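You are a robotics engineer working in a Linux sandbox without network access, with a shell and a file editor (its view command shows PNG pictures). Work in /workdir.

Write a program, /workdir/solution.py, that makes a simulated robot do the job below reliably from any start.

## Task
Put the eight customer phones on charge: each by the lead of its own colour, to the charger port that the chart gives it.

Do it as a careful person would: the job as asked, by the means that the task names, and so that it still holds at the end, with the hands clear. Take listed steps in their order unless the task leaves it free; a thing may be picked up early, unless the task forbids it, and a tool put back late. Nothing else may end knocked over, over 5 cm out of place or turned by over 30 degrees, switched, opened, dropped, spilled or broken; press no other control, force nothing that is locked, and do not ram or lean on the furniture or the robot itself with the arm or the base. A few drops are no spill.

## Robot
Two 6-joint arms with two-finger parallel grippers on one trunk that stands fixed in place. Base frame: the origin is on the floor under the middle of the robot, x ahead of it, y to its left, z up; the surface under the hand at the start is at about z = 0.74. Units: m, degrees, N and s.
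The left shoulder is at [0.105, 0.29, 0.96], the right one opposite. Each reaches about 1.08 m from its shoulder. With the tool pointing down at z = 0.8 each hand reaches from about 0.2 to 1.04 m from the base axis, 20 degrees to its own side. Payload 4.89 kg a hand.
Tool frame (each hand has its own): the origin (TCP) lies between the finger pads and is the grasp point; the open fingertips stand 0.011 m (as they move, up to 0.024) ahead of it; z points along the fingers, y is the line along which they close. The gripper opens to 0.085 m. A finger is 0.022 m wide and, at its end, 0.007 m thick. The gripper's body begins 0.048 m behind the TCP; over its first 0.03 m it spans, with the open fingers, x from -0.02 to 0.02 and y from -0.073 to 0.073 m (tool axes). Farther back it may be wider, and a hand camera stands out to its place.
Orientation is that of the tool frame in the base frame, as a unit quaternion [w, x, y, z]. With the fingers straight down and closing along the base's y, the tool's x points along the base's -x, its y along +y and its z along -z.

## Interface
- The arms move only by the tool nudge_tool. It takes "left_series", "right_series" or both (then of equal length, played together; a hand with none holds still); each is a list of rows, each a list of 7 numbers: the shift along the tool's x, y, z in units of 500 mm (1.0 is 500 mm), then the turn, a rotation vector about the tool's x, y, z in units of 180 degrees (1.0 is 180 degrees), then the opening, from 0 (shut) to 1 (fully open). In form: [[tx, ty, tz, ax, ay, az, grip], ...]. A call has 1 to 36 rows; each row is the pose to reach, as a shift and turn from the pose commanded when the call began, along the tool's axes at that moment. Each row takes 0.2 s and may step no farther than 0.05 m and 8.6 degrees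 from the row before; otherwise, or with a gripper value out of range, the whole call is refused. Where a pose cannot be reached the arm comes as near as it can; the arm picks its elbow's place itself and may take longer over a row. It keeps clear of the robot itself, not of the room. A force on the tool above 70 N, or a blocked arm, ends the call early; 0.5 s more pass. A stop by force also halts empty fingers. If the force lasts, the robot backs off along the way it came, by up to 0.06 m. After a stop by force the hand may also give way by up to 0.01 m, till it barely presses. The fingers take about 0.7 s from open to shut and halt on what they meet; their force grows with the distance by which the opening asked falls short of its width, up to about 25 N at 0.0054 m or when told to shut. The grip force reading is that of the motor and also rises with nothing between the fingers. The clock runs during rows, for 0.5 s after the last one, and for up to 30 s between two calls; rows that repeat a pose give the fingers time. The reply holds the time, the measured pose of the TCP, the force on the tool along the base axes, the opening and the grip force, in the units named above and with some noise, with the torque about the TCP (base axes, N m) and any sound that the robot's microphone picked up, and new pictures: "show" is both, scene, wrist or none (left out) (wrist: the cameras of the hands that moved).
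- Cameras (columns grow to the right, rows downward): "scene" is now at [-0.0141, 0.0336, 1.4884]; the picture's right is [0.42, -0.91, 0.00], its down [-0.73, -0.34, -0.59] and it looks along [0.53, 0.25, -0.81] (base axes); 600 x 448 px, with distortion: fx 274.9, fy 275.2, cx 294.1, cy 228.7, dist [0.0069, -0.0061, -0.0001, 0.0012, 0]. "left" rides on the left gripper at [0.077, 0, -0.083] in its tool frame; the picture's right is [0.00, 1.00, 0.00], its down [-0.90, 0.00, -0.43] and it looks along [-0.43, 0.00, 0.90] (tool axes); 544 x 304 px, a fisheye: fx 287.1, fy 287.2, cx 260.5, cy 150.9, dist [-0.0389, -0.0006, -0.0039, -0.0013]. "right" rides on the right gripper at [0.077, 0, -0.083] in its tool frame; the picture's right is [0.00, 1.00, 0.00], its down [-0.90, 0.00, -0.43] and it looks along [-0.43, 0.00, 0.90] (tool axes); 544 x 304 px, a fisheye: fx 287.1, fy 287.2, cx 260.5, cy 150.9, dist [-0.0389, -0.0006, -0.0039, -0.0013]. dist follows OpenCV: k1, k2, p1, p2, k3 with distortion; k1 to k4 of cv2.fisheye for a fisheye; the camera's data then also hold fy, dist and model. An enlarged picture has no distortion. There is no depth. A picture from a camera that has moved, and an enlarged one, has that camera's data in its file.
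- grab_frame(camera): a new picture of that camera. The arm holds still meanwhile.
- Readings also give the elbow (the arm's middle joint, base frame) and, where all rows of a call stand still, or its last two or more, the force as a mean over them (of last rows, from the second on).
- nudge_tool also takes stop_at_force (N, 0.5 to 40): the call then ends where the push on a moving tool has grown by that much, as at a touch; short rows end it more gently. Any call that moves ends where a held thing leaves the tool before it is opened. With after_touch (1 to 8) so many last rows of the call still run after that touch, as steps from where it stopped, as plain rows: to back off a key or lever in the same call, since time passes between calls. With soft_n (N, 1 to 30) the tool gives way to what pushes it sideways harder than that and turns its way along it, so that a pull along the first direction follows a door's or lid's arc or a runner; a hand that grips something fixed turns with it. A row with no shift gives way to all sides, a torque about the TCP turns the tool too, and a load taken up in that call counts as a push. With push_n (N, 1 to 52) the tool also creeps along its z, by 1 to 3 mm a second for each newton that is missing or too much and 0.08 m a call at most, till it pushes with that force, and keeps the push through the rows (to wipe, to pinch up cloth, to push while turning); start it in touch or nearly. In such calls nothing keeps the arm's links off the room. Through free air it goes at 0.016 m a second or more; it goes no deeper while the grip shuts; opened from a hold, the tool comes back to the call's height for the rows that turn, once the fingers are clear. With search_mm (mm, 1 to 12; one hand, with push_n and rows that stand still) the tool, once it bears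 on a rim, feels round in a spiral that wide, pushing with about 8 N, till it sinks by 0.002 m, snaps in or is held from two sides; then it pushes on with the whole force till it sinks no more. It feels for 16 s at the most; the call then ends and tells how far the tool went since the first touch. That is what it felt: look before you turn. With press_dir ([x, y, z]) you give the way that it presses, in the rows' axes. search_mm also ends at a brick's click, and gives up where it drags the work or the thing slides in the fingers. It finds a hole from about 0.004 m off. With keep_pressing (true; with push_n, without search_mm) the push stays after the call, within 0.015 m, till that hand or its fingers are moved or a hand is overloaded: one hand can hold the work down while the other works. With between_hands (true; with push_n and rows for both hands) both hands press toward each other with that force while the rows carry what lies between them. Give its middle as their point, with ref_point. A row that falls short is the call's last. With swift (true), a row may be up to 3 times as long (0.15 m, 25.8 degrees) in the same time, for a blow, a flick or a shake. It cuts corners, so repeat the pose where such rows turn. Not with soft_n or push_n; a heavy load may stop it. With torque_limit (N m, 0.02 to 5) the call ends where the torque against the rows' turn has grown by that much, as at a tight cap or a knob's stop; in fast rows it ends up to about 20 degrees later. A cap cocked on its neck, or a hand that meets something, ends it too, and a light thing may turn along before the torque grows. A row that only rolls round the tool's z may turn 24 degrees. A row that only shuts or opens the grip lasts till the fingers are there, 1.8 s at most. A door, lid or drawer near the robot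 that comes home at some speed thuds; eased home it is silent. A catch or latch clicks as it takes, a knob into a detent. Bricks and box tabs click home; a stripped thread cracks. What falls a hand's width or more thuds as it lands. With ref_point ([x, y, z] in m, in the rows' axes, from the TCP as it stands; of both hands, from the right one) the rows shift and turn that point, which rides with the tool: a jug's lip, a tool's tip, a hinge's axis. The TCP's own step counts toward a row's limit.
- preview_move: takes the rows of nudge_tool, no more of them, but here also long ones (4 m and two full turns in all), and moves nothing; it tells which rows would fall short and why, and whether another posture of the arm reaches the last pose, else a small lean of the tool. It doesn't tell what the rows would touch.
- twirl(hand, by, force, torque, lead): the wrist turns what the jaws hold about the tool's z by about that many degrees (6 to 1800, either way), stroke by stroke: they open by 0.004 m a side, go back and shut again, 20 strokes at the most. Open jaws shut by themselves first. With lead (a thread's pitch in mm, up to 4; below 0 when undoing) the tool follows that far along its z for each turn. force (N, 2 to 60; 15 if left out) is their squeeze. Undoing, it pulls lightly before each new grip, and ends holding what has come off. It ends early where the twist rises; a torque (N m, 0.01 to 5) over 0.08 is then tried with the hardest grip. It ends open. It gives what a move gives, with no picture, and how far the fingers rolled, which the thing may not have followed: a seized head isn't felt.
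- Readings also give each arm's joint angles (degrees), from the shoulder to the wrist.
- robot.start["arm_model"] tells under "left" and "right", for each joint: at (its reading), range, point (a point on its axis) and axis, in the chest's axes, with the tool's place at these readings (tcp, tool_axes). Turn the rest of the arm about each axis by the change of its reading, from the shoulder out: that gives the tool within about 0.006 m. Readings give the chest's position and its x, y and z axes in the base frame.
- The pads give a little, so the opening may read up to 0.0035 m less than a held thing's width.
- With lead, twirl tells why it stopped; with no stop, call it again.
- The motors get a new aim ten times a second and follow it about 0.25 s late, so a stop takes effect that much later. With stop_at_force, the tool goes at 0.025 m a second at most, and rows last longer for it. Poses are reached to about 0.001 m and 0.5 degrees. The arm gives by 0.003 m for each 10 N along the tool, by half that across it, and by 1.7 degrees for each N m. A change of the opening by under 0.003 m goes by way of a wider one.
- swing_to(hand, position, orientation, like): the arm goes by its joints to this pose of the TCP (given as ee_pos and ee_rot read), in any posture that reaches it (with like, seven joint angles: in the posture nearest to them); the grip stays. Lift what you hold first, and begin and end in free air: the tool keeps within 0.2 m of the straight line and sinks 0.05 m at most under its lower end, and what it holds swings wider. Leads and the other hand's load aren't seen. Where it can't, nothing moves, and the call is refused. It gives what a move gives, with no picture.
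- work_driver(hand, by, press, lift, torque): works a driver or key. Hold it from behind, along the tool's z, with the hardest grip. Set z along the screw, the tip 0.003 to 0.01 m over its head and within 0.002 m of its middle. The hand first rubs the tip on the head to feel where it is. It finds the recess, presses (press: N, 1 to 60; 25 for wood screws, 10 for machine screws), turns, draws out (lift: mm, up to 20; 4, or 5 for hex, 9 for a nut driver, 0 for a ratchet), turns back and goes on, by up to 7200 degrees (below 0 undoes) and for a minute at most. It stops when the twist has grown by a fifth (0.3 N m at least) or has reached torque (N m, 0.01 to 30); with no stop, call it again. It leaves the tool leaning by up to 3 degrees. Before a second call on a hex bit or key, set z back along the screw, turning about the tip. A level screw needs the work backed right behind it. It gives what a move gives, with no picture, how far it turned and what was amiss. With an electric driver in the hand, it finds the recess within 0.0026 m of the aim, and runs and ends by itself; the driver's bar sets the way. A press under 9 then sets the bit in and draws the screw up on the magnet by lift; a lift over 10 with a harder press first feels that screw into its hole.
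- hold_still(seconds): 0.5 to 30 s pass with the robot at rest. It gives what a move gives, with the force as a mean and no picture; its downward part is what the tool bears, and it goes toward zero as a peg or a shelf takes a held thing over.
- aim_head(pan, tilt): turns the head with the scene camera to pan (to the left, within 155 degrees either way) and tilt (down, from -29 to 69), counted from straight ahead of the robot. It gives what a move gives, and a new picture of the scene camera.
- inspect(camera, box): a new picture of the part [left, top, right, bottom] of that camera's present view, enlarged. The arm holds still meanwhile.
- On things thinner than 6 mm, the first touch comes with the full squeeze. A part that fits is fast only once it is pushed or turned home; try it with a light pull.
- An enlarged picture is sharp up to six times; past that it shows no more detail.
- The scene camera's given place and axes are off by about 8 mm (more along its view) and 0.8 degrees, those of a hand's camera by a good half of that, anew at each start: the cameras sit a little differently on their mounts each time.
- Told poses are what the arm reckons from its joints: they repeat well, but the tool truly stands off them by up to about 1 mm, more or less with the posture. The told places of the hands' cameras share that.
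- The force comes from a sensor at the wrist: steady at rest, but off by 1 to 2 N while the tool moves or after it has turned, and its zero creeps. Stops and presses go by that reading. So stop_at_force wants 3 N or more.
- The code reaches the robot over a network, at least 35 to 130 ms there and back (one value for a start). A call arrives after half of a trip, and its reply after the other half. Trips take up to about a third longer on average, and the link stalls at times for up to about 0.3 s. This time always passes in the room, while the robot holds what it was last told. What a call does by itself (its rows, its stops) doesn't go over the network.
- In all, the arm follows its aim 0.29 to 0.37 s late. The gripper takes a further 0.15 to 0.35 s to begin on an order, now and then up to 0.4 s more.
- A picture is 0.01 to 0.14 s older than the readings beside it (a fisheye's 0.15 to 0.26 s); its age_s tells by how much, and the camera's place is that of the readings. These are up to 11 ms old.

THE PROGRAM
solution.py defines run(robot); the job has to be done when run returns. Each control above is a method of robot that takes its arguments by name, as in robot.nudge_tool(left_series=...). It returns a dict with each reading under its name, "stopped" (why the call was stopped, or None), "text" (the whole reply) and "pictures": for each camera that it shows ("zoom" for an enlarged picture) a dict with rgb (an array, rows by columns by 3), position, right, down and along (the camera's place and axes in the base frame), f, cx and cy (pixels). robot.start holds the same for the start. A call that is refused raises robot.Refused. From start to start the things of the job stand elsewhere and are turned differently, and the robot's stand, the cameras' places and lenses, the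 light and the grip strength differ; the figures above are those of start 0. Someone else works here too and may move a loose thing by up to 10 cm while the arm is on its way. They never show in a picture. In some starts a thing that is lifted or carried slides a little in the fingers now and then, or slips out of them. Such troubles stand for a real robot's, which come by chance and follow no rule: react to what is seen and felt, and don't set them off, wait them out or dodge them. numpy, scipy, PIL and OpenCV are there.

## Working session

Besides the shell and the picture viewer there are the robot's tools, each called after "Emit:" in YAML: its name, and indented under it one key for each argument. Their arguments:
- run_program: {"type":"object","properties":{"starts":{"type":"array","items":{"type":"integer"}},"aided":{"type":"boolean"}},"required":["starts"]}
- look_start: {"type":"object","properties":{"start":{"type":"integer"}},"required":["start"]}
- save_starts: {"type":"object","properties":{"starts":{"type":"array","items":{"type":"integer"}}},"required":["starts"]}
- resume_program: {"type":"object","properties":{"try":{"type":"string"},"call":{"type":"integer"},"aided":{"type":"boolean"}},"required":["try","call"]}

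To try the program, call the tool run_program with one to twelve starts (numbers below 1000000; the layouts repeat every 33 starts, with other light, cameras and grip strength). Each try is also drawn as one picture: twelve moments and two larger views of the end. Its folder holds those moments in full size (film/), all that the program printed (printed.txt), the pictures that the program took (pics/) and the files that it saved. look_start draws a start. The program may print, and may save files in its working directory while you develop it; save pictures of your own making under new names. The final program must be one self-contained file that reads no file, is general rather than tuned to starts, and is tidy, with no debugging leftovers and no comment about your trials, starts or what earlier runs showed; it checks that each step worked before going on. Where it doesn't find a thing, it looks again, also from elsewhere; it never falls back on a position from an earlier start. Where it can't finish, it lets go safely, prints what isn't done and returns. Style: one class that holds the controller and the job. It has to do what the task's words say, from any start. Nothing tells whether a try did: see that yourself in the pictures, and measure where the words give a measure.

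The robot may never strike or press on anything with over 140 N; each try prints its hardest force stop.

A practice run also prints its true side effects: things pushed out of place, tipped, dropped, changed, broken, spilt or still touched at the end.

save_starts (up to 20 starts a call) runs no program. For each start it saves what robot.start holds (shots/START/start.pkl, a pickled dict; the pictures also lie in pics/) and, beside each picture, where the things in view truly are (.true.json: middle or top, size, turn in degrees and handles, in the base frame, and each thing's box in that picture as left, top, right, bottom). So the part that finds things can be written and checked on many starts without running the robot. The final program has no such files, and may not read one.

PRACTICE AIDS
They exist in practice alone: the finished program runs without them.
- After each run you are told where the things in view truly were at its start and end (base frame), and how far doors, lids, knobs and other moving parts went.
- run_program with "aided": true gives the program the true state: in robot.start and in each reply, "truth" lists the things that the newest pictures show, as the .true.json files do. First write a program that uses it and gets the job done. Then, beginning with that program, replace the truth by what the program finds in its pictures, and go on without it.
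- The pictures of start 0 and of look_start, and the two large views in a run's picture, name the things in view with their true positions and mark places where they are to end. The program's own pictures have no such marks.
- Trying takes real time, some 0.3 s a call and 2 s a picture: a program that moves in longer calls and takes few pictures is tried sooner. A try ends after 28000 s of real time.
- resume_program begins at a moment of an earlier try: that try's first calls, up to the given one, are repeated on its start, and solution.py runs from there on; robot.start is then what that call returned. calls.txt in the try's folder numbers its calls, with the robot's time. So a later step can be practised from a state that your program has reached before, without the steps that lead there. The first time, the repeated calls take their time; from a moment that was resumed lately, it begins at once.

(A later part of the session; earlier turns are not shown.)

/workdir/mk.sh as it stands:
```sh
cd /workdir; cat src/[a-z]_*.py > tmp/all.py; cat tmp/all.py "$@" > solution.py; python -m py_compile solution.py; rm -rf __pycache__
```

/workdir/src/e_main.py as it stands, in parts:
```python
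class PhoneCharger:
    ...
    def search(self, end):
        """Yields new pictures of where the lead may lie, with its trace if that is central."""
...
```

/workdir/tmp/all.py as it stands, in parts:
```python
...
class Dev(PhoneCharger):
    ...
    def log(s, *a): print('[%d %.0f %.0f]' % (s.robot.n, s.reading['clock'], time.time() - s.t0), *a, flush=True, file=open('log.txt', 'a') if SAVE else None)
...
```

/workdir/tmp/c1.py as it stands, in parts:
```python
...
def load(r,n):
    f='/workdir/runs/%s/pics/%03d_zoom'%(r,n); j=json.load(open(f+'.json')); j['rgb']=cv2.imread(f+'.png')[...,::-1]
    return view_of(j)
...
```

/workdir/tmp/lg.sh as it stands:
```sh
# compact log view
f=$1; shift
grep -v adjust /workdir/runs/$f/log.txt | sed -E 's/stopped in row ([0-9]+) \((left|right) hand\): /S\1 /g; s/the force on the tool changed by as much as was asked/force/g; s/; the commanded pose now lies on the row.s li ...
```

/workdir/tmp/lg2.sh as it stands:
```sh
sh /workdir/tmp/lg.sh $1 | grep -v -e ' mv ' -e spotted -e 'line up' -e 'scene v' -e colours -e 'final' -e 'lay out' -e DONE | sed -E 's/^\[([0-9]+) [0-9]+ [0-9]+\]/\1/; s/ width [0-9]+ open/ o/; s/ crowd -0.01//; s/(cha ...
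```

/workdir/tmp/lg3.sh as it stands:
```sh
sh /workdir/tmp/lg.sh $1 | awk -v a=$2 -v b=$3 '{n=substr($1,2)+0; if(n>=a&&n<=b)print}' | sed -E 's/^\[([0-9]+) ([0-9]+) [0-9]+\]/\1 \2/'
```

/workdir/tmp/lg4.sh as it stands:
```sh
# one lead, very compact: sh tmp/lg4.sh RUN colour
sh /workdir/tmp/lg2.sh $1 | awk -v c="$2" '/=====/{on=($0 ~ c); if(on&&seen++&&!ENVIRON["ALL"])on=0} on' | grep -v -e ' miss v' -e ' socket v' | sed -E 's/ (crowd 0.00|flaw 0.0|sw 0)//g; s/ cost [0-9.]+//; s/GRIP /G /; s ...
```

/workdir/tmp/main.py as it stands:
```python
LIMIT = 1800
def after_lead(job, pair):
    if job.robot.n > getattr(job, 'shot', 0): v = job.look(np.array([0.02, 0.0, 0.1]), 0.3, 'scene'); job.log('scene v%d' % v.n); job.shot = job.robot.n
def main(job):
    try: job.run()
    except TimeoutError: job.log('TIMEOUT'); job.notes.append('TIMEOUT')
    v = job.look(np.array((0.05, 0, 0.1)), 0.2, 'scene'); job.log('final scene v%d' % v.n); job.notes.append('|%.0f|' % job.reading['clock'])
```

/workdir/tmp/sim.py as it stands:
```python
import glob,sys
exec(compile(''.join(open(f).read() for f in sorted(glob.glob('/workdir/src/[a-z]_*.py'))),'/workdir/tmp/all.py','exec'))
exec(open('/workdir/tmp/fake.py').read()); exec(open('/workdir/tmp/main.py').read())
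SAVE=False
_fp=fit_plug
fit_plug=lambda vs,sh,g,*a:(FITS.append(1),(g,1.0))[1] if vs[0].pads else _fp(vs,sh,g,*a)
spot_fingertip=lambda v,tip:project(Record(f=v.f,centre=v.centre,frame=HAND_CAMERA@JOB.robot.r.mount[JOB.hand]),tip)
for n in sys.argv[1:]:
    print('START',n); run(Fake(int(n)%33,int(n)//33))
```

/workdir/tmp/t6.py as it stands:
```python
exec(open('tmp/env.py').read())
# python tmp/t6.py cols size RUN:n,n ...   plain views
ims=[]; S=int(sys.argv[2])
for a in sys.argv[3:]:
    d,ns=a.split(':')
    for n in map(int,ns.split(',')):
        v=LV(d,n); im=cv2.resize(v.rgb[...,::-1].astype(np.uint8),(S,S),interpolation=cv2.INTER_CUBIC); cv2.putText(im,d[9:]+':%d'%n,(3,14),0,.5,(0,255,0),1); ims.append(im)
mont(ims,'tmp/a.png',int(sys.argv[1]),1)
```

View /workdir/tmp/a.png

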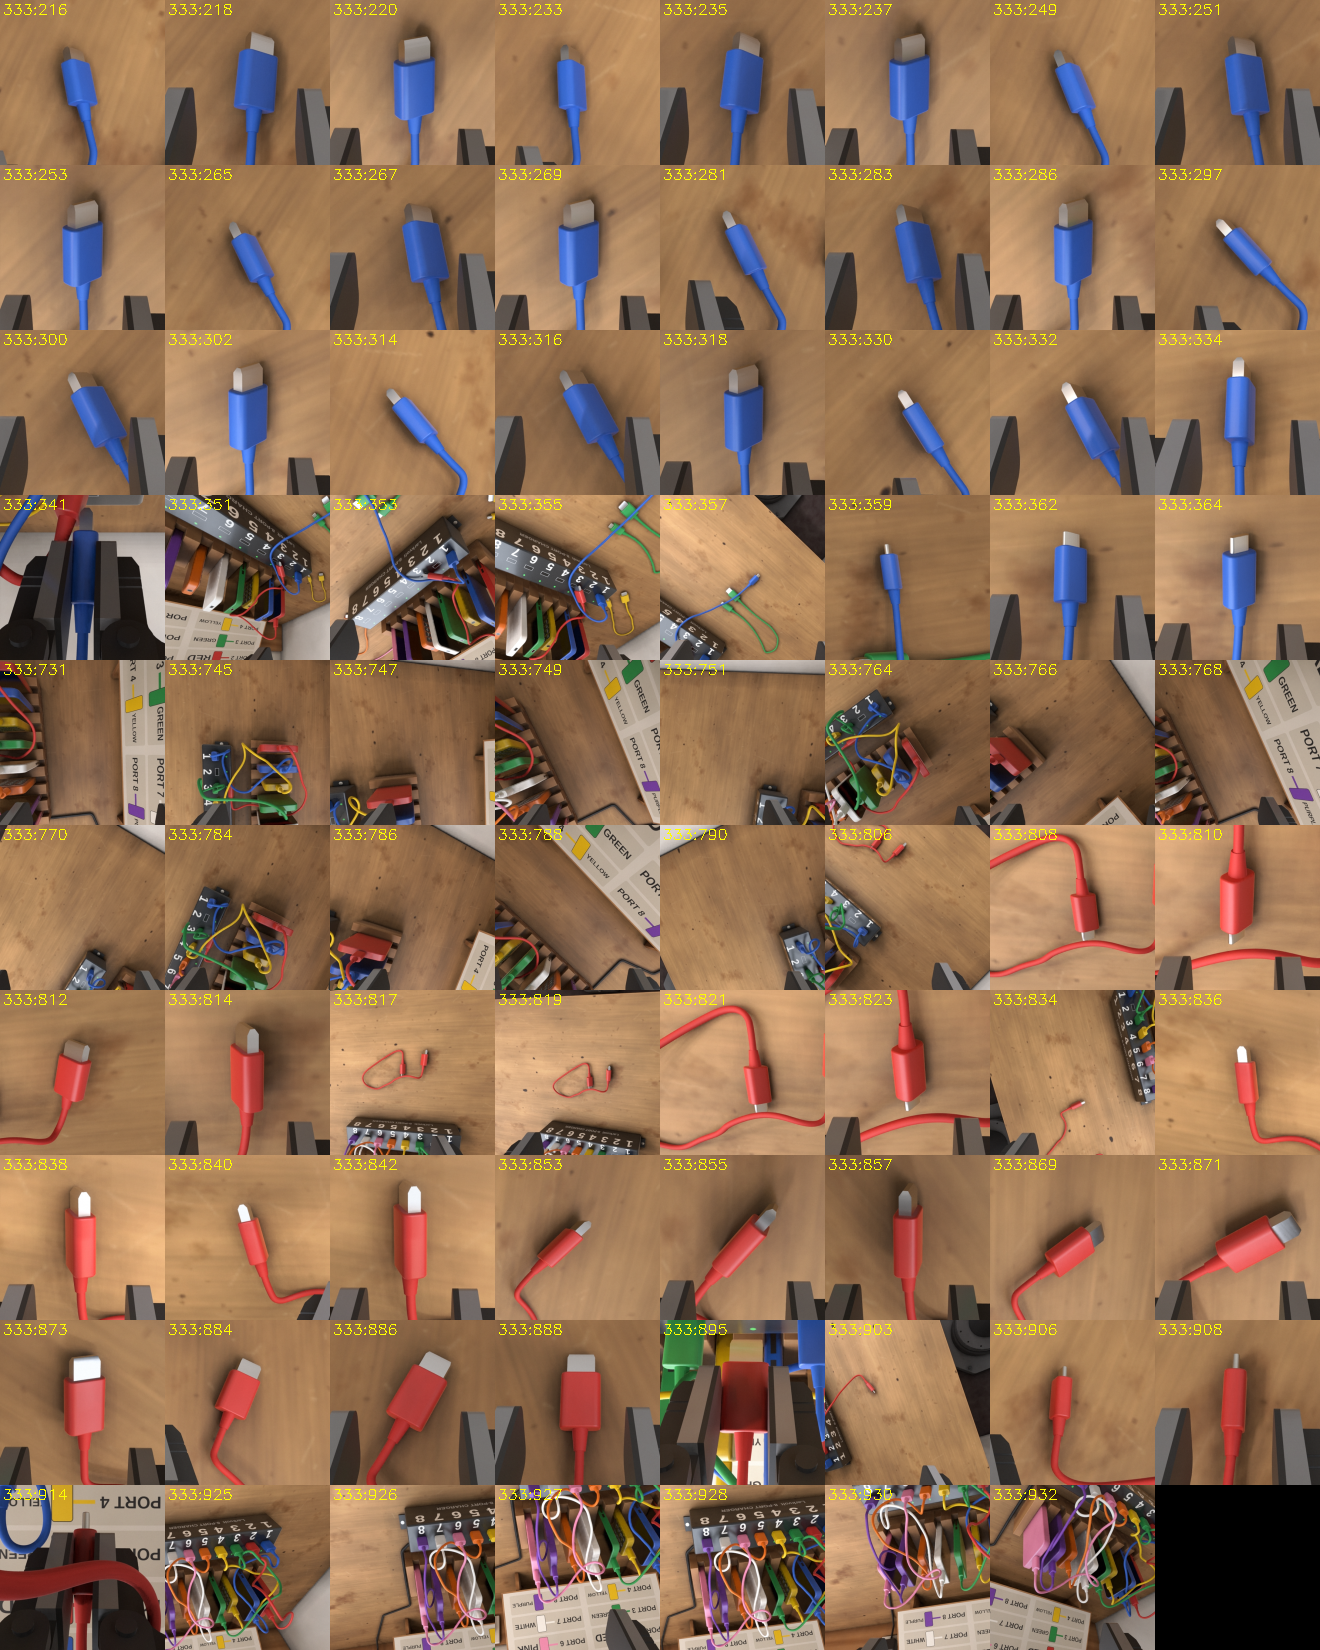

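```bash
cd /workdir; sed -i 's/^LIMIT = 1800/LIMIT = 2600/' tmp/main.py; sh mk.sh tmp/main.py; timeout 500 python tmp/sim.py 8 > tmp/o.txt; tail -1 tmp/o.txt | cut -c1-300; grep -c Traceback tmp/o.txt; cp -r src tmp/src_v12
```

```text
[435 748 77] END seated 16 pics 127 real 77 lay:reph lay:grph lay:orph lay:piph |748|
0
```

Emit:
run_program:
  starts: [340,331,346,347,348,350,356,359,360,361,362,16]

```text
start 340: the program ran to its end; ended at 861 s after 436 calls; force stops 0; side effects: none; picture: runs/026_start340/film.png
truly, at the start (base frame, m): red lead middle [0.795, 0.527, 0.742]; red charger plug middle [0.779, 0.427, 0.744], turned 2.0 degrees; red phone plug middle [0.817, 0.429, 0.744], turned 94.0 degrees; blue lead middle [0.652, 0.572, 0.742]; blue charger plug middle [0.632, 0.473, 0.744], turned -1.0 degrees; blue phone plug middle [0.67, 0.473, 0.744], turned 87.0 degrees; yellow lead middle [0.502, 0.581, 0.742]; yellow charger plug middle [0.511, 0.48, 0.744], turned 16.0 degrees; yellow phone plug middle [0.547, 0.489, 0.745], turned -26.0 degrees; green lead middle [0.431, 0.45, 0.742]; green charger plug middle [0.36, 0.379, 0.744], turned -34.0 degrees; green phone plug middle [0.391, 0.358, 0.744], turned 59.0 degrees; white lead middle [0.469, 0.039, 0.742]; white charger plug middle [0.425, 0.13, 0.744], turned 15.0 degrees; white phone plug middle [0.462, 0.139, 0.744], turned 96.0 degrees; orange lead middle [0.588, 0.001, 0.742]
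truly, at the end (base frame, m): red lead middle [0.615, 0.405, 0.861]; red charger plug middle [0.529, 0.38, 0.814], turned -90.0 degrees; red phone plug middle [0.638, 0.423, 0.893], turned -90.0 degrees; blue lead middle [0.558, 0.428, 0.892]; blue charger plug middle [0.528, 0.409, 0.814], turned -89.0 degrees; blue phone plug middle [0.638, 0.389, 0.897], turned 90.0 degrees; yellow lead middle [0.588, 0.373, 0.865]; yellow charger plug middle [0.529, 0.319, 0.814], turned -90.0 degrees; yellow phone plug middle [0.638, 0.355, 0.873], turned 48.0 degrees; green lead middle [0.55, 0.328, 0.88]; green charger plug middle [0.528, 0.349, 0.814], turned -90.0 degrees; green phone plug middle [0.638, 0.321, 0.893], turned 93.0 degrees; white lead middle [0.572, 0.247, 0.863]; white charger plug middle [0.529, 0.229, 0.814], turned 90.0 degrees; white phone plug middle [0.638, 0.287, 0.897], turned -93.0 degrees; orange lead middle [0.58, 0.241, 0.851]
All eight phones are on charge.
END seated 16 pics 129 real 1515 lay:blph |861|

start 331: the program ran to its end; ended at 1072 s after 531 calls; force stops 0; side effects: none; picture: runs/026_start331/film.png
truly, at the start (base frame, m): red lead middle [0.861, 0.413, 0.742]; blue lead middle [0.814, 0.543, 0.742]; blue charger plug middle [0.775, 0.45, 0.744], turned -12.0 degrees; blue phone plug middle [0.812, 0.442, 0.744], turned 141.0 degrees; yellow lead middle [0.66, 0.552, 0.742]; yellow charger plug middle [0.683, 0.453, 0.744], turned 24.0 degrees; yellow phone plug middle [0.718, 0.467, 0.745], turned -18.0 degrees; green lead middle [0.531, 0.452, 0.742]; green charger plug middle [0.554, 0.353, 0.744], turned 24.0 degrees; green phone plug middle [0.588, 0.369, 0.744], turned 117.0 degrees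; white lead middle [0.522, 0.094, 0.742]; white charger plug middle [0.557, 0.188, 0.744], turned -31.0 degrees; white phone plug middle [0.589, 0.168, 0.744], turned 50.0 degrees; orange lead middle [0.658, -0.074, 0.742]; orange charger plug middle [0.64, 0.025, 0.744], turned -1.0 degrees; orange phone plug middle [0.678, 0.026, 0.745], turned -19.0 degrees
truly, at the end (base frame, m): red lead middle [0.745, 0.379, 0.866]; red charger plug middle [0.678, 0.329, 0.814], turned -90.0 degrees; red phone plug middle [0.788, 0.373, 0.893], turned 93.0 degrees; blue lead middle [0.748, 0.385, 0.875]; blue charger plug middle [0.678, 0.359, 0.813], turned -88.0 degrees; blue phone plug middle [0.788, 0.339, 0.897], turned 89.0 degrees; yellow lead middle [0.774, 0.297, 0.857]; yellow charger plug middle [0.678, 0.269, 0.814], turned -88.0 degrees; yellow phone plug middle [0.788, 0.307, 0.873], turned 36.0 degrees; green lead middle [0.749, 0.295, 0.883]; green charger plug middle [0.678, 0.299, 0.814], turned -92.0 degrees; green phone plug middle [0.788, 0.271, 0.893], turned 89.0 degrees; white lead middle [0.752, 0.16, 0.882]; white charger plug middle [0.678, 0.179, 0.814], turned 91.0 degrees; white phone plug middle [0.789, 0.234, 0.897], turned -90.0 degrees; orange lead middle [0.77, 0.205, 0.865]
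The green lead: it slipped out of the fingers.
All eight phones are on charge.
END seated 16 pics 143 real 1909 lay:reph lay:blph lay:grph lay:grph lay:grph MISS:grph T:it_slipped_out_of UNPLUG:grch |1072|

start 346: the program ran to its end; ended at 827 s after 426 calls; force stops 0; side effects: none; picture: runs/026_start346/film.png
truly, at the start (base frame, m): red lead middle [0.799, 0.424, 0.744]; blue lead middle [0.797, 0.542, 0.742]; blue charger plug middle [0.751, 0.452, 0.744], turned -16.0 degrees; blue phone plug middle [0.787, 0.442, 0.744], turned 68.0 degrees; yellow lead middle [0.702, 0.563, 0.742]; yellow charger plug middle [0.657, 0.472, 0.744], turned -16.0 degrees; yellow phone plug middle [0.693, 0.461, 0.745], turned -58.0 degrees; green lead middle [0.554, 0.437, 0.742]; green charger plug middle [0.503, 0.349, 0.744], turned -19.0 degrees; green phone plug middle [0.539, 0.337, 0.744], turned 74.0 degrees; white lead middle [0.57, -0.084, 0.742]; white charger plug middle [0.57, 0.017, 0.744], turned -11.0 degrees; white phone plug middle [0.607, 0.009, 0.744], turned 71.0 degrees; orange lead middle [0.678, -0.023, 0.742]; orange charger plug middle [0.653, 0.075, 0.744], turned 3.0 degrees; orange phone plug middle [0.69, 0.078, 0.745], turned -15.0 degrees
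truly, at the end (base frame, m): red lead middle [0.707, 0.389, 0.867]; red charger plug middle [0.628, 0.329, 0.814], turned -90.0 degrees; red phone plug middle [0.739, 0.373, 0.893], turned -94.0 degrees; blue lead middle [0.665, 0.335, 0.864]; blue charger plug middle [0.628, 0.359, 0.813], turned -90.0 degrees; blue phone plug middle [0.738, 0.339, 0.897], turned 94.0 degrees; yellow lead middle [0.66, 0.311, 0.861]; yellow charger plug middle [0.628, 0.269, 0.814], turned -90.0 degrees; yellow phone plug middle [0.738, 0.305, 0.873], turned 43.0 degrees; green lead middle [0.655, 0.286, 0.887]; green charger plug middle [0.628, 0.299, 0.814], turned -88.0 degrees; green phone plug middle [0.738, 0.271, 0.893], turned 93.0 degrees; white lead middle [0.675, 0.2, 0.868]; white charger plug middle [0.628, 0.179, 0.814], turned 90.0 degrees; white phone plug middle [0.738, 0.237, 0.897], turned -93.0 degrees; orange lead middle [0.677, 0.188, 0.86]
All eight phones are on charge.
END seated 16 pics 118 real 1493 lay:reph lay:blph lay:blph |827|

start 347: the program ran to its end; ended at 974 s after 502 calls; force stops 0; side effects: none; picture: runs/026_start347/film.png
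truly, at the start (base frame, m): red lead middle [0.834, 0.597, 0.742]; red charger plug middle [0.823, 0.505, 0.744], turned 2.0 degrees; red phone plug middle [0.861, 0.507, 0.744], turned 124.0 degrees; blue lead middle [0.756, 0.542, 0.742]; blue charger plug middle [0.757, 0.441, 0.744], turned 11.0 degrees; blue phone plug middle [0.794, 0.448, 0.744], turned 104.0 degrees; yellow lead middle [0.677, 0.585, 0.742]; yellow charger plug middle [0.653, 0.496, 0.744], turned -15.0 degrees; yellow phone plug middle [0.689, 0.485, 0.745], turned -65.0 degrees; green lead middle [0.572, 0.536, 0.742]; green charger plug middle [0.514, 0.452, 0.744], turned -23.0 degrees; green phone plug middle [0.549, 0.438, 0.744], turned 70.0 degrees; white lead middle [0.546, -0.086, 0.742]; white charger plug middle [0.548, 0.014, 0.744], turned -12.0 degrees; white phone plug middle [0.585, 0.006, 0.744], turned 69.0 degrees; orange lead middle [0.63, -0.051, 0.742]
truly, at the end (base frame, m): red lead middle [0.706, 0.318, 0.866]; red charger plug middle [0.629, 0.33, 0.814], turned 90.0 degrees; red phone plug middle [0.738, 0.373, 0.893], turned -93.0 degrees; blue lead middle [0.657, 0.337, 0.857]; blue charger plug middle [0.628, 0.359, 0.813], turned -88.0 degrees; blue phone plug middle [0.735, 0.339, 0.898], turned 93.0 degrees; yellow lead middle [0.666, 0.306, 0.854]; yellow charger plug middle [0.629, 0.27, 0.814], turned -91.0 degrees; yellow phone plug middle [0.738, 0.305, 0.873], turned -4.0 degrees; green lead middle [0.661, 0.317, 0.886]; green charger plug middle [0.628, 0.299, 0.813], turned -90.0 degrees; green phone plug middle [0.738, 0.271, 0.893], turned 89.0 degrees; white lead middle [0.678, 0.2, 0.859]; white charger plug middle [0.629, 0.179, 0.814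], turned 91.0 degrees; white phone plug middle [0.738, 0.237, 0.897], turned -93.0 degrees; orange lead middle [0.708, 0.222, 0.87]
The yellow lead: the arm did not arrive (stopped in row 8 (left hand): the held thing left the tool; the commanded pose is now the measured one).
The yellow lead: the arm did not arrive (stopped in row 2 (left hand): the held thing left the tool; the commanded pose is now the measured one).
All eight phones are on charge.
END seated 16 pics 137 real 1769 MISS:rech lay:blph lay:blph T:the_arm_did_not T:the_arm_did_not lay:yeph |974|

start 348: the program ran to its end; ended at 1063 s after 507 calls; force stops 0; side effects: none; picture: runs/026_start348/film.png
truly, at the start (base frame, m): red lead middle [0.776, 0.45, 0.742]; red phone plug middle [0.782, 0.349, 0.744], turned 84.0 degrees; blue lead middle [0.701, 0.504, 0.742]; blue charger plug middle [0.702, 0.403, 0.744], turned 11.0 degrees; blue phone plug middle [0.739, 0.411, 0.744], turned 99.0 degrees; yellow lead middle [0.627, 0.552, 0.742]; yellow charger plug middle [0.567, 0.47, 0.744], turned -26.0 degrees; yellow phone plug middle [0.601, 0.453, 0.745], turned -68.0 degrees; green lead middle [0.489, 0.552, 0.742]; green charger plug middle [0.462, 0.454, 0.744], turned -5.0 degrees; green phone plug middle [0.5, 0.451, 0.744], turned 89.0 degrees; white lead middle [0.371, 0.021, 0.742]; white charger plug middle [0.408, 0.115, 0.744], turned -32.0 degrees; white phone plug middle [0.44, 0.094, 0.744], turned 49.0 degrees; orange lead middle [0.593, -0.082, 0.742]; orange charger plug middle [0.554, 0.011, 0.744], turned 12.0 degrees
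truly, at the end (base frame, m): red lead middle [0.597, 0.384, 0.864]; red charger plug middle [0.528, 0.329, 0.814], turned -90.0 degrees; red phone plug middle [0.638, 0.373, 0.893], turned 92.0 degrees; blue lead middle [0.628, 0.353, 0.864]; blue charger plug middle [0.528, 0.359, 0.814], turned -90.0 degrees; blue phone plug middle [0.639, 0.339, 0.897], turned -89.0 degrees; yellow lead middle [0.584, 0.315, 0.855]; yellow charger plug middle [0.529, 0.269, 0.815], turned -90.0 degrees; yellow phone plug middle [0.638, 0.304, 0.873], turned 86.0 degrees; green lead middle [0.609, 0.32, 0.89]; green charger plug middle [0.528, 0.299, 0.814], turned -90.0 degrees; green phone plug middle [0.637, 0.271, 0.893], turned -88.0 degrees; white lead middle [0.593, 0.196, 0.867]; white charger plug middle [0.529, 0.179, 0.814], turned 91.0 degrees; white phone plug middle [0.638, 0.237, 0.897], turned -89.0 degrees; orange lead middle [0.582, 0.221, 0.855]
All eight phones are on charge.
END seated 16 pics 131 real 1995 lay:blph MISS:yech lay:orph MISS:orch STICKS:orph lay:piph |1063|

start 350: the program ran to its end; ended at 776 s after 403 calls; force stops 0; side effects: none; picture: runs/026_start350/film.png
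truly, at the start (base frame, m): red lead middle [0.881, 0.553, 0.742]; red charger plug middle [0.854, 0.456, 0.744], turned -5.0 degrees; red phone plug middle [0.892, 0.453, 0.744], turned 87.0 degrees; blue lead middle [0.813, 0.617, 0.742]; blue charger plug middle [0.792, 0.518, 0.744], turned -1.0 degrees; blue phone plug middle [0.83, 0.517, 0.744], turned 87.0 degrees; yellow lead middle [0.58, 0.459, 0.742]; yellow charger plug middle [0.523, 0.375, 0.744], turned -23.0 degrees; yellow phone plug middle [0.558, 0.359, 0.745], turned -65.0 degrees; green lead middle [0.53, 0.607, 0.742]; green charger plug middle [0.489, 0.514, 0.744], turned -13.0 degrees; green phone plug middle [0.526, 0.506, 0.744], turned 81.0 degrees; white lead middle [0.602, -0.031, 0.742]; white charger plug middle [0.562, 0.062, 0.744], turned 12.0 degrees; white phone plug middle [0.6, 0.07, 0.744], turned 44.0 degrees; orange lead middle [0.598, 0.115, 0.742]
truly, at the end (base frame, m): red lead middle [0.719, 0.426, 0.884]; red charger plug middle [0.629, 0.38, 0.814], turned -89.0 degrees; red phone plug middle [0.739, 0.425, 0.893], turned 92.0 degrees; blue lead middle [0.68, 0.427, 0.884]; blue charger plug middle [0.628, 0.409, 0.814], turned -90.0 degrees; blue phone plug middle [0.738, 0.389, 0.897], turned -87.0 degrees; yellow lead middle [0.69, 0.373, 0.879]; yellow charger plug middle [0.629, 0.319, 0.814], turned -90.0 degrees; yellow phone plug middle [0.738, 0.353, 0.873], turned 73.0 degrees; green lead middle [0.663, 0.372, 0.902]; green charger plug middle [0.628, 0.349, 0.813], turned -91.0 degrees; green phone plug middle [0.738, 0.321, 0.893], turned 92.0 degrees; white lead middle [0.68, 0.259, 0.86]; white charger plug middle [0.628, 0.228, 0.814], turned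 90.0 degrees; white phone plug middle [0.738, 0.287, 0.897], turned -94.0 degrees; orange lead middle [0.696, 0.308, 0.904]
All eight phones are on charge.
END seated 16 pics 114 real 1417 |776|

start 356: the program ran to its end; ended at 916 s after 453 calls; force stops 0; side effects: none; picture: runs/026_start356/film.png
truly, at the start (base frame, m): red lead middle [0.789, 0.469, 0.742]; red charger plug middle [0.789, 0.368, 0.744], turned 11.0 degrees; red phone plug middle [0.827, 0.376, 0.744], turned 102.0 degrees; blue lead middle [0.666, 0.521, 0.742]; blue charger plug middle [0.643, 0.422, 0.744], turned -2.0 degrees; blue phone plug middle [0.681, 0.421, 0.744], turned 86.0 degrees; yellow lead middle [0.49, 0.491, 0.742]; yellow charger plug middle [0.512, 0.393, 0.744], turned 23.0 degrees; yellow phone plug middle [0.548, 0.406, 0.745], turned -19.0 degrees; green lead middle [0.38, 0.416, 0.742]; green charger plug middle [0.372, 0.316, 0.744], turned 6.0 degrees; green phone plug middle [0.409, 0.32, 0.744], turned 100.0 degrees; white lead middle [0.454, -0.132, 0.742]; white charger plug middle [0.456, -0.031, 0.744], turned -12.0 degrees; white phone plug middle [0.493, -0.039, 0.744], turned 70.0 degrees; orange lead middle [0.57, -0.105, 0.742]
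truly, at the end (base frame, m): red lead middle [0.617, 0.324, 0.882]; red charger plug middle [0.529, 0.28, 0.814], turned -90.0 degrees; red phone plug middle [0.637, 0.326, 0.893], turned 91.0 degrees; blue lead middle [0.57, 0.337, 0.889]; blue charger plug middle [0.528, 0.309, 0.814], turned -90.0 degrees; blue phone plug middle [0.638, 0.289, 0.897], turned 93.0 degrees; yellow lead middle [0.595, 0.272, 0.883]; yellow charger plug middle [0.528, 0.219, 0.814], turned -89.0 degrees; yellow phone plug middle [0.638, 0.253, 0.873], turned 33.0 degrees; green lead middle [0.57, 0.238, 0.885]; green charger plug middle [0.528, 0.249, 0.814], turned -92.0 degrees; green phone plug middle [0.637, 0.221, 0.893], turned -88.0 degrees; white lead middle [0.578, 0.15, 0.871]; white charger plug middle [0.528, 0.129, 0.814], turned 89.0 degrees; white phone plug middle [0.638, 0.187, 0.897], turned -87.0 degrees; orange lead middle [0.569, 0.156, 0.864]
The purple lead: it slipped out of the fingers.
All eight phones are on charge.
END seated 16 pics 130 real 1590 lay:blph T:it_slipped_out_of |916|

start 359: the program ran to its end; ended at 842 s after 437 calls; force stops 0; side effects: none; picture: runs/026_start359/film.png
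truly, at the start (base frame, m): red lead middle [0.833, 0.518, 0.742]; blue lead middle [0.692, 0.691, 0.742]; blue charger plug middle [0.684, 0.593, 0.744], turned 23.0 degrees; blue phone plug middle [0.719, 0.608, 0.744], turned 170.0 degrees; yellow lead middle [0.549, 0.632, 0.742]; yellow charger plug middle [0.564, 0.532, 0.744], turned 19.0 degrees; yellow phone plug middle [0.6, 0.543, 0.745], turned -23.0 degrees; green lead middle [0.425, 0.634, 0.742]; green charger plug middle [0.432, 0.533, 0.744], turned 15.0 degrees; green phone plug middle [0.468, 0.543, 0.744], turned 108.0 degrees; white lead middle [0.475, 0.045, 0.742]; white charger plug middle [0.486, 0.145, 0.744], turned -17.0 degrees; white phone plug middle [0.522, 0.134, 0.744], turned 65.0 degrees; orange lead middle [0.683, 0.087, 0.743]; orange charger plug middle [0.617, 0.164, 0.744], turned 29.0 degrees; orange phone plug middle [0.651, 0.182, 0.745], turned 28.0 degrees
truly, at the end (base frame, m): red lead middle [0.663, 0.414, 0.885]; red charger plug middle [0.579, 0.429, 0.814], turned 91.0 degrees; red phone plug middle [0.688, 0.473, 0.893], turned -90.0 degrees; blue lead middle [0.609, 0.463, 0.879]; blue charger plug middle [0.579, 0.459, 0.814], turned -90.0 degrees; blue phone plug middle [0.688, 0.439, 0.897], turned 89.0 degrees; yellow lead middle [0.617, 0.416, 0.866]; yellow charger plug middle [0.579, 0.369, 0.814], turned -90.0 degrees; yellow phone plug middle [0.688, 0.405, 0.873], turned -3.0 degrees; green lead middle [0.605, 0.373, 0.883]; green charger plug middle [0.578, 0.399, 0.814], turned -89.0 degrees; green phone plug middle [0.688, 0.373, 0.893], turned 89.0 degrees; white lead middle [0.622, 0.3, 0.862]; white charger plug middle [0.578, 0.278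, 0.814], turned 90.0 degrees; white phone plug middle [0.688, 0.337, 0.897], turned -92.0 degrees; orange lead middle [0.657, 0.32, 0.884]
All eight phones are on charge.
END seated 16 pics 124 real 1577 lay:reph MISS:blch lay:orph |842|

start 360: the program ran to its end; ended at 843 s after 441 calls; force stops 0; side effects: none; picture: runs/026_start360/film.png
truly, at the start (base frame, m): red lead middle [0.752, 0.443, 0.742]; red charger plug middle [0.725, 0.345, 0.744], turned -4.0 degrees; red phone plug middle [0.763, 0.343, 0.744], turned 87.0 degrees; blue lead middle [0.646, 0.531, 0.742]; blue charger plug middle [0.621, 0.433, 0.744], turned -1.0 degrees; blue phone plug middle [0.659, 0.433, 0.744], turned 90.0 degrees; yellow lead middle [0.566, 0.53, 0.744]; yellow charger plug middle [0.552, 0.43, 0.744], turned 3.0 degrees; yellow phone plug middle [0.59, 0.431, 0.745], turned -15.0 degrees; green lead middle [0.515, 0.534, 0.742]; green charger plug middle [0.455, 0.453, 0.744], turned -25.0 degrees; green phone plug middle [0.49, 0.437, 0.744], turned 71.0 degrees; white lead middle [0.533, -0.113, 0.743]; white charger plug middle [0.48, -0.027, 0.745], turned 20.0 degrees; white phone plug middle [0.516, -0.014, 0.744], turned 137.0 degrees; orange lead middle [0.478, -0.013, 0.742]
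truly, at the end (base frame, m): red lead middle [0.62, 0.323, 0.885]; red charger plug middle [0.529, 0.279, 0.814], turned -90.0 degrees; red phone plug middle [0.637, 0.323, 0.893], turned 90.0 degrees; blue lead middle [0.551, 0.312, 0.894]; blue charger plug middle [0.528, 0.309, 0.816], turned -89.0 degrees; blue phone plug middle [0.638, 0.289, 0.897], turned 92.0 degrees; yellow lead middle [0.575, 0.27, 0.867]; yellow charger plug middle [0.529, 0.22, 0.814], turned -91.0 degrees; yellow phone plug middle [0.638, 0.255, 0.873], turned 103.0 degrees; green lead middle [0.554, 0.232, 0.872]; green charger plug middle [0.528, 0.25, 0.814], turned -90.0 degrees; green phone plug middle [0.638, 0.221, 0.893], turned 88.0 degrees; white lead middle [0.58, 0.16, 0.864]; white charger plug middle [0.528, 0.129, 0.814], turned 89.0 degrees; white phone plug middle [0.638, 0.187, 0.897], turned -92.0 degrees; orange lead middle [0.567, 0.153, 0.86]
The green lead: it slipped out of the fingers.
The pink lead: the arm did not arrive (stopped in row 12 (left hand): the held thing left the tool; the commanded pose is now the measured one).
All eight phones are on charge.
END seated 16 pics 125 real 1528 T:it_slipped_out_of T:the_arm_did_not |843|

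start 361: the program ran to its end; ended at 838 s after 436 calls; force stops 0; side effects: none; picture: runs/026_start361/film.png
truly, at the start (base frame, m): red lead middle [0.758, 0.432, 0.745]; red phone plug middle [0.825, 0.36, 0.744], turned 92.0 degrees; blue lead middle [0.75, 0.545, 0.742]; blue charger plug middle [0.701, 0.457, 0.744], turned -18.0 degrees; blue phone plug middle [0.737, 0.445, 0.744], turned 55.0 degrees; yellow lead middle [0.501, 0.531, 0.742]; yellow charger plug middle [0.498, 0.43, 0.744], turned 10.0 degrees; yellow phone plug middle [0.536, 0.435, 0.745], turned -167.0 degrees; green lead middle [0.493, 0.44, 0.746]; green charger plug middle [0.423, 0.367, 0.744], turned -27.0 degrees; green phone plug middle [0.457, 0.351, 0.744], turned 99.0 degrees; white lead middle [0.499, 0.013, 0.742]; white charger plug middle [0.445, 0.099, 0.744], turned 21.0 degrees; white phone plug middle [0.48, 0.112, 0.744], turned 103.0 degrees; orange lead middle [0.605, -0.041, 0.742]; orange charger plug middle [0.592, 0.059, 0.744], turned -3.0 degrees
truly, at the end (base frame, m): red lead middle [0.666, 0.373, 0.882]; red charger plug middle [0.578, 0.33, 0.814], turned -90.0 degrees; red phone plug middle [0.687, 0.373, 0.893], turned 92.0 degrees; blue lead middle [0.606, 0.377, 0.896]; blue charger plug middle [0.578, 0.359, 0.814], turned -90.0 degrees; blue phone plug middle [0.688, 0.339, 0.897], turned 92.0 degrees; yellow lead middle [0.635, 0.322, 0.87]; yellow charger plug middle [0.578, 0.269, 0.814], turned -91.0 degrees; yellow phone plug middle [0.688, 0.305, 0.873], turned -18.0 degrees; green lead middle [0.631, 0.276, 0.865]; green charger plug middle [0.578, 0.299, 0.814], turned -90.0 degrees; green phone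 plug middle [0.688, 0.271, 0.893], turned 90.0 degrees; white lead middle [0.626, 0.203, 0.868]; white charger plug middle [0.578, 0.179, 0.814], turned 89.0 degrees; white phone plug middle [0.688, 0.237, 0.897], turned -93.0 degrees; orange lead middle [0.625, 0.2, 0.861]
All eight phones are on charge.
END seated 16 pics 122 real 1529 lay:orph lay:puph |838|

start 362: the program ran to its end; ended at 848 s after 440 calls; force stops 0; side effects: none; picture: runs/026_start362/film.png
truly, at the start (base frame, m): red lead middle [0.852, 0.5, 0.742]; red charger plug middle [0.795, 0.417, 0.744], turned -23.0 degrees; blue lead middle [0.764, 0.584, 0.743]; blue charger plug middle [0.759, 0.483, 0.744], turned 5.0 degrees; blue phone plug middle [0.796, 0.488, 0.744], turned 156.0 degrees; yellow lead middle [0.723, 0.594, 0.743]; yellow charger plug middle [0.663, 0.524, 0.744], turned -23.0 degrees; yellow phone plug middle [0.684, 0.493, 0.745], turned 164.0 degrees; green lead middle [0.438, 0.594, 0.742]; green charger plug middle [0.417, 0.496, 0.744], turned -1.0 degrees; green phone plug middle [0.455, 0.495, 0.744], turned 92.0 degrees; white lead middle [0.462, 0.033, 0.742]; white charger plug middle [0.482, 0.131, 0.744], turned -22.0 degrees; white phone plug middle [0.517, 0.117, 0.744], turned 59.0 degrees; orange lead middle [0.636, -0.022, 0.744]; orange charger plug middle [0.607, 0.073, 0.744], turned 10.0 degrees
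truly, at the end (base frame, m): red lead middle [0.651, 0.434, 0.861]; red charger plug middle [0.578, 0.38, 0.814], turned -91.0 degrees; red phone plug middle [0.688, 0.423, 0.893], turned 93.0 degrees; blue lead middle [0.634, 0.37, 0.869]; blue charger plug middle [0.578, 0.409, 0.814], turned -90.0 degrees; blue phone plug middle [0.688, 0.389, 0.897], turned -91.0 degrees; yellow lead middle [0.632, 0.327, 0.871]; yellow charger plug middle [0.578, 0.318, 0.814], turned 88.0 degrees; yellow phone plug middle [0.688, 0.355, 0.873], turned -79.0 degrees; green lead middle [0.604, 0.339, 0.885]; green charger plug middle [0.578, 0.349, 0.814], turned -89.0 degrees; green phone plug middle [0.688, 0.32, 0.893], turned 92.0 degrees; white lead middle [0.625, 0.251, 0.857]; white charger plug middle [0.578, 0.229, 0.814], turned 89.0 degrees; white phone plug middle [0.688, 0.287, 0.897], turned -90.0 degrees; orange lead middle [0.67, 0.255, 0.865]
The yellow lead: it slipped out of the fingers.
All eight phones are on charge.
END seated 16 pics 133 real 1570 T:it_slipped_out_of |848|

start 16: the program ran to its end; ended at 905 s after 456 calls; force stops 0; side effects: none; picture: runs/026_start16/film.png
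truly, at the start (base frame, m): red lead middle [0.799, 0.424, 0.744]; blue lead middle [0.797, 0.542, 0.742]; blue charger plug middle [0.751, 0.452, 0.744], turned -16.0 degrees; blue phone plug middle [0.787, 0.442, 0.744], turned 68.0 degrees; yellow lead middle [0.702, 0.563, 0.742]; yellow charger plug middle [0.657, 0.472, 0.744], turned -16.0 degrees; yellow phone plug middle [0.693, 0.461, 0.745], turned -58.0 degrees; green lead middle [0.554, 0.437, 0.742]; green charger plug middle [0.503, 0.349, 0.744], turned -19.0 degrees; green phone plug middle [0.539, 0.337, 0.744], turned 74.0 degrees; white lead middle [0.57, -0.084, 0.742]; white charger plug middle [0.57, 0.017, 0.744], turned -11.0 degrees; white phone plug middle [0.607, 0.009, 0.744], turned 71.0 degrees; orange lead middle [0.678, -0.023, 0.742]; orange charger plug middle [0.653, 0.075, 0.744], turned 3.0 degrees; orange phone plug middle [0.69, 0.078, 0.745], turned -15.0 degrees
truly, at the end (base frame, m): red lead middle [0.692, 0.383, 0.871]; red charger plug middle [0.628, 0.33, 0.814], turned -90.0 degrees; red phone plug middle [0.738, 0.373, 0.893], turned 90.0 degrees; blue lead middle [0.657, 0.336, 0.877]; blue charger plug middle [0.628, 0.359, 0.813], turned -90.0 degrees; blue phone plug middle [0.738, 0.339, 0.897], turned 93.0 degrees; yellow lead middle [0.656, 0.311, 0.867]; yellow charger plug middle [0.629, 0.27, 0.814], turned -90.0 degrees; yellow phone plug middle [0.738, 0.305, 0.873], turned 43.0 degrees; green lead middle [0.656, 0.284, 0.886]; green charger plug middle [0.628, 0.299, 0.814], turned -90.0 degrees; green phone plug middle [0.738, 0.271, 0.893], turned 89.0 degrees; white lead middle [0.681, 0.206, 0.863]; white charger plug middle [0.629, 0.179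, 0.814], turned 89.0 degrees; white phone plug middle [0.738, 0.237, 0.897], turned -93.0 degrees; orange lead middle [0.671, 0.207, 0.855]
The red lead: it has shifted in the fingers.
All eight phones are on charge.
END seated 16 pics 123 real 1591 T:it_has_shifted_in lay:reph lay:orph lay:puph lay:puph |905|
```

```bash
cd /workdir; cat > tmp/c6.py <<'EOF'
import pickle,glob,collections
exec(open('/workdir/tmp/c1.py').read().split("if __name")[0])
for run in sys.argv[1:]:
  C=collections.defaultdict(collections.Counter); A=[]
  for r in sorted(glob.glob('/workdir/runs/%s_*'%run)):
    marks={ns[0]:Fr for ns,sh,Fr in pickle.load(open(r+'/marks.pkl','rb')) if len(ns)==1}
    rows=[]
    for l in open(r+'/log.txt'):
        if ' hold v' in l: n=int(re.search(r'hold v(\d+)',l).group(1))
        if 'PUSH' in l:
            d=np.array([float(x) for x in re.search(r'\((.*)\|',l).group(1).split()]); P=marks[n]
            calls=int(re.search(r'calls (\d+)',l).group(1)); C[P[0,3]>0.05][calls if 'True' in l else 99]+=1
            if 'True' in l: rows.append([P[0,3]>0.05,*P[:3,:3]@d,calls])
    rows=np.array(rows); c=rows[rows[:,0]==0]; p=rows[rows[:,0]==1]; A.append(rows)
    if run==sys.argv[-1]: print(r[-3:],'ch',np.median(c[:,1:4],0),c[:,4].astype(int),'ph',np.median(p[:,1:4],0),p[:,2].round(1),p[:,4].astype(int))
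  A=np.vstack(A)
  for k in (0,1): print(run,k,sorted(C[k].items()),A[A[:,0]==k,1:3].mean(0),A[A[:,0]==k,1:3].std(0))
EOF
python tmp/c6.py 023 026; sh tmp/lg4.sh 026_start360 blue | cut -c1-160;  sh tmp/lg4.sh 026_start348 yellow | cut -c1-160; sh tmp/lg4.sh 026_start348 orange | cut -c1-160
```

```text
023 0 [(3, 92), (4, 5)] [ 0.71 -0.18] [0.51 0.38]
023 1 [(2, 91), (3, 5), (99, 4)] [0.13 0.07] [0.47 0.49]
t16 ch [ 0.78 -0.05 -0.71] [3 3 3 3 3 3 3 3] ph [ 0.22 -0.18  0.2 ] [-0.1 -0.3 -0.6 -0.2 -0.1  0.3 -0.2 -0.2] [2 2 2 2 2 2 2 2]
331 ch [ 0.91 -0.18 -1.04] [3 3 3 3 3 3 3 3 3] ph [0.37 0.07 0.3 ] [ 0.2 -0.1 -0.2 -0.2  0.1  0.1  0.3  0.3] [2 2 2 2 2 2 2 2]
340 ch [ 0.84 -0.2  -0.77] [3 3 3 3 3 3 3 3] ph [-0.28 -0.07  0.4 ] [-0.5  0.3 -0.4  0.7 -0.  -0.3 -0.1  0.8] [2 2 2 2 2 2 2 2]
346 ch [ 0.93 -0.01 -0.74] [3 3 3 3 3 3 3 3] ph [0.38 0.02 0.15] [ 0.2 -0.1  0.1  0.1 -0.6  0.2 -0.1 -0.3] [2 2 2 2 2 2 2 2]
347 ch [ 0.76 -0.1  -1.27] [3 3 3 3 3 3 3 3] ph [0.37 0.03 0.11] [-0.1  0.2  0.6  0.3 -0.9  0.1 -0.6 -0.2] [2 2 2 2 2 2 2 2]
348 ch [ 0.66 -0.05 -1.67] [3 3 3 3 3 3 3 3] ph [0.29 0.13 0.64] [ 0.3 -1.  -0.1  0.5  0.5  2.7 -0.  -0.3] [ 2  4  2  2  2 18  2  2]
350 ch [ 0.49 -0.   -0.51] [3 3 3 3 4 3 3 3] ph [-0.15 -0.15  0.37] [-0.2 -0.2 -0.1  0.1  1.7 -0.3 -0.3  0.7] [2 2 2 2 2 2 2 6]
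356 ch [ 0.71 -0.23 -1.24] [3 3 3 3 3 3 3 3] ph [ 0.12 -0.02  0.  ] [-0.8  0.2  0.2 -0.1  0.1  0.4 -0.1 -0.5] [4 2 2 2 2 2 2 2]
359 ch [ 0.86  0.32 -1.18] [3 3 3 3 3 3 3 3] ph [ 0.31  0.44 -0.4 ] [0.4 0.5 1.2 2.7 0.1 0.2 0.4 0.5] [2 2 2 3 2 2 3 2]
360 ch [ 0.92 -0.2  -1.8 ] [3 3 3 3 3 3 3 3] ph [ 0.24  0.25 -0.1 ] [-1.6  0.9  0.1  0.7 -0.3  0.1  0.7  0.4] [4 2 2 2 2 2 2 3]
361 ch [ 0.53 -0.05 -0.24] [3 3 3 3 3 3 4 3] ph [ 0.02 -0.01  0.15] [ 1.2  0.3 -0.1  0.3  0.1 -0.6 -0.2 -0.2] [2 2 2 2 4 2 2 2]
362 ch [ 0.49  0.25 -0.4 ] [3 3 3 4 3 3 3 3] ph [0.16 0.15 0.1 ] [-0.1  1.1  0.1 -0.7  0.6  0.2  0.3  0.1] [2 2 2 4 2 2 2 2]
026 0 [(3, 94), (4, 3), (99, 4)] [ 0.71 -0.03] [0.47 0.27]
026 1 [(2, 86), (3, 3), (4, 5), (6, 1), (18, 1), (99, 1)] [0.19 0.12] [0.48 0.61]
92 ===== blue
97 m39 (92 217 3.6 | -91 1 -2) .92 ; G d0 s96 x-1 flaw 1.0 k-2
110 m41 (-213 6.0 3.5 | -98 10 1) .94 ; G d1 s30 x1 k1
117 hv42 .95 ; T3(-1.8) ; sv [-.19 .07] 43
129 m45 (-197 20 4.4 | -150 -0 2) .95 ; G d1 s50 x1 k2
135 hv46 .97 ; T2(-.1)
143 ===== yellow
147 m50 (34 205 4.2 | -115 0 1) .95 ; G d0 s90 x-1 flaw .4 k1
160 m52 (-151 47 3.5 | -95 16 0) .95 ; G d1 s42 x1 k0
167 hv53 .96 ; F7(-21)
178 hv55 .97 ; T3(-1.0) ; sv [-.18 -.05] 56
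190 m58 (-161 -85 4.8 | -139 3 -3) .98 ; G d1 s42 x1 k-3
196 hv59 .89 ; T2(.8)
288 ===== orange ; sv [-.19 .] 80 ; sv [-.08 -.24] 81
296 m83 (61 -224 4.1 | 101 0 -177) .98 ; G d0 s85 x1 flaw .8 k-177
303 RELEASE (-104 -84 5.1 | 87 -0 -177) ; sv [-.12 -.3] 84
311 m86 (-221 -290 4.3 | -177 0 2) .92 ; G d1 s42 x1 flaw .3 k2
318 hv87 .97 ; F6(-19)
328 hv89 .97 ; T3(-.6) ; sv [-.19 -.05] 90
340 m92 (-184 -18 4.5 | 168 -0 17) .95 ; G d1 s42 x1 flaw .7 k17
346 hv93 .90
361 STICKS ; T18(-4.5)
```

```bash
cd /workdir; grep -h "miss v" runs/026_*/log.txt | tr '\n' ';'; echo; grep -c "miss v" runs/026_*/log.txt | grep -v ":0" | tr '\n' ' '; grep -h "seen \|final scene" runs/026_start360/log.txt runs/026_start348/log.txt; sh tmp/lg3.sh 026_start348 345 366 | cut -c1-150; sh tmp/lg3.sh 026_start360 117 123 | cut -c1-150
```

```text
[302 609 1058] miss v84;[76 137 278] miss v34;[175 352 625] miss v54;[325 663 1209] miss v88;[126 238 447] miss v45;
runs/026_start331/log.txt:1 runs/026_start347/log.txt:1 runs/026_start348/log.txt:2 runs/026_start359/log.txt:1 [439 836 1523] seen 1.00 1.00 1.00 0.84 1.00 1.00 1.00 1.00 1.00 1.00 1.00 1.00 1.00 1.00 1.00 0.95 v124
[441 843 1528] final scene v125
[505 1059 1990] seen 1.00 1.00 1.00 0.98 1.00 1.00 1.00 1.00 1.00 1.00 1.00 1.00 1.00 0.87 1.00 1.00 v130
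[507 1063 1995] final scene v131
345 706 mv l 25 (110.7 -81.4 218.1 | 93 -42 -1) err [-0.5 1.3 1.7] F [ 1.7 -3.6 3.1] w 10.4 
346 706 hold v93 (-0.6 0.3 1.8 | -0.3 -8.6 1.8) 0.84 0.90 n19
347 710 mv l 14 (77.4 -60.7 212.6 | 18 -51 -1) err [-0.3 -0.1 -0.2] F [ 0.6 -0.9 0.6] w 10.4 
348 712 mv l 6 (88.8 -57.5 156.6 | 18 -51 -1) err [-0.5 -0.4 -0.2] F [ 0. -0.9 0.7] w 10.4 
349 716 mv l 16 (89.5 -57.4 149.5 | 18 -51 -1) err [-0.6 -0.7 11.7] F [0.2 0.6 2.8] w 10.4 S16 force
350 719 mv l 13 (89.2 -57.4 149.2 | 18 -52 -1) err [-0.3 -0. 18.7] F [0.4 0.8 3.9] w 10.4 S11 force
351 723 mv l 19 (90.6 -54.3 149.7 | 18 -50 -1) err [ 0.5 0.6 11.9] F [ 0.1 -0.1 4.4] w 10.0 S18 force
352 726 mv l 13 (90.9 -54.7 149.5 | 18 -50 -2) err [ 0.3 -0.4 18.8] F [-0.6 0.5 4.9] w 10.0 S11 force
353 730 mv l 20 (90.6 -58.2 150.0 | 18 -51 -1) err [ 0.5 0.3 12.2] F [-0.1 0. 3.7] w 10.0 S19 force
354 733 mv l 13 (90.1 -58.1 149.6 | 18 -52 -1) err [-0.5 0.1 18.6] F [-0.8 1. 4.5] w 10.0 S11 force
355 735 mv l 4 (90.4 -56.9 153.6 | 18 -51 -1) err [ 0.3 -0.2 -1.7] F [ 0. -0.4 -0.7] w 10.0 
356 752 mv l 3 (89.9 -57.3 149.5 | 20 -51 -1) err [-0.2 -0.6 -5.8] F [2. 0.9 8.4] w 10.0 went: [-0.0002, -0.0003, -0.0005]
357 755 mv l 13 (89.0 -56.9 149.1 | 19 -53 -2) err [-0.9 0.4 18.6] F [-2.2 0.2 4.6] w 10.0 S12 force
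358 756 mv l 2 (89.4 -57.2 152.8 | 19 -53 -1) err [ 0.4 -0.3 -2. ] F [ 0.1 -0.6 -1.8] w 10.0 
359 759 mv l 8 (89.4 -60.7 155.4 | 19 -54 -1) err [0.4 5.2 0.6] F [0. 1.6 0.9] w 10.0 S8 force
360 761 mv l 9 (88.6 -54.3 154.2 | 20 -53 -3) err [-0.4 -6.4 -0.6] F [-0.2 -1.3 -0.2] w 10.0 S7 force
361 763 mv l 6 (89.4 -56.9 149.9 | 19 -53 -1) err [0.4 0. 0.8] F [-0.6 0.6 0.6] w 10.0 
361 763 STICKS
362 764 mv l 1 (89.2 -57.1 149.5 | 19 -53 -1) err [ 0.2 -0.2 0.4] F [-0.4 0.5 0.5] w 14.0 
363 765 mv l 1 (89.2 -56.9 153.3 | 19 -53 -1) err [-0. 0.2 -0.2] F [-0.9 0.4 -0.5] w 14.0 
364 766 mv l 1 (89.3 -57.0 153.5 | 19 -53 -0) err [0.1 0.1 0. ] F [-0.7 0.2 -0.6] w 10.0 
365 770 mv l 13 (90.4 -57.4 148.7 | 18 -54 -0) err [ 1.1 -0.4 14.2] F [-0.3 -0.3 3. ] w 10.0 heard: snap S13 force
365 770 PUSH True calls 18 (-4.5 -0.9 -1.9 | -1.6 2.5 -1.5)
366 771 mv l 1 (90.0 -56.7 148.8 | 19 -53 -0) err [-0.4 0.7 0.1] F [ 0.3 -0.2 3.8] w 17.2 
117 218 hold v42 (-0.0 -0.0 2.5 | -0.3 -11.7 -0.0) 0.95 0.95 n1
118 220 mv l 5 (-18.5 104.7 98.9 | 1 -41 -0) err [ 0.2 -0.2 0.1] F [ 0.5 -5.9 1.1] w 16.8 
119 223 mv l 15 (-18.3 104.7 91.5 | 1 -42 -0) err [ 0.1 -0.4 11.7] F [-0.1 0. -0.8] w 16.8 S11 force
120 226 mv l 13 (-18.6 104.6 88.9 | -0 -42 0) err [-0.3 -0.1 16.4] F [ 1.4 -0.1 2.9] w 16.8 heard: snap S12 force
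120 226 PUSH True calls 3 (-1.8 0.2 -0.4 | 0.0 0.6 -0.3)
121 227 mv l 1 (-18.6 105.3 89.3 | 0 -42 0) err [-0. 0.7 0.4] F [0. 1.4 4. ] w 24.4 
122 228 mv l 2 (-45.6 104.7 116.2 | 0 -42 -0) err [-0.1 0.2 -2.3] F [ 1. -0.1 -0.4] w 24.0 
123 230 mv l 5 (-97.5 90.7 176.3 | -8 -40 15) err [-0.3 0.3 0.7] F [ 0.6 0.2 -0.6] w 24.0 
```

```bash
cd /workdir; python tmp/t6.py 4 330 026_start347:33,34 026_start348:53,54,87,88 026_start359:44,45 026_start360:122,125 026_start348:131,93
```

```text
(no output)
```

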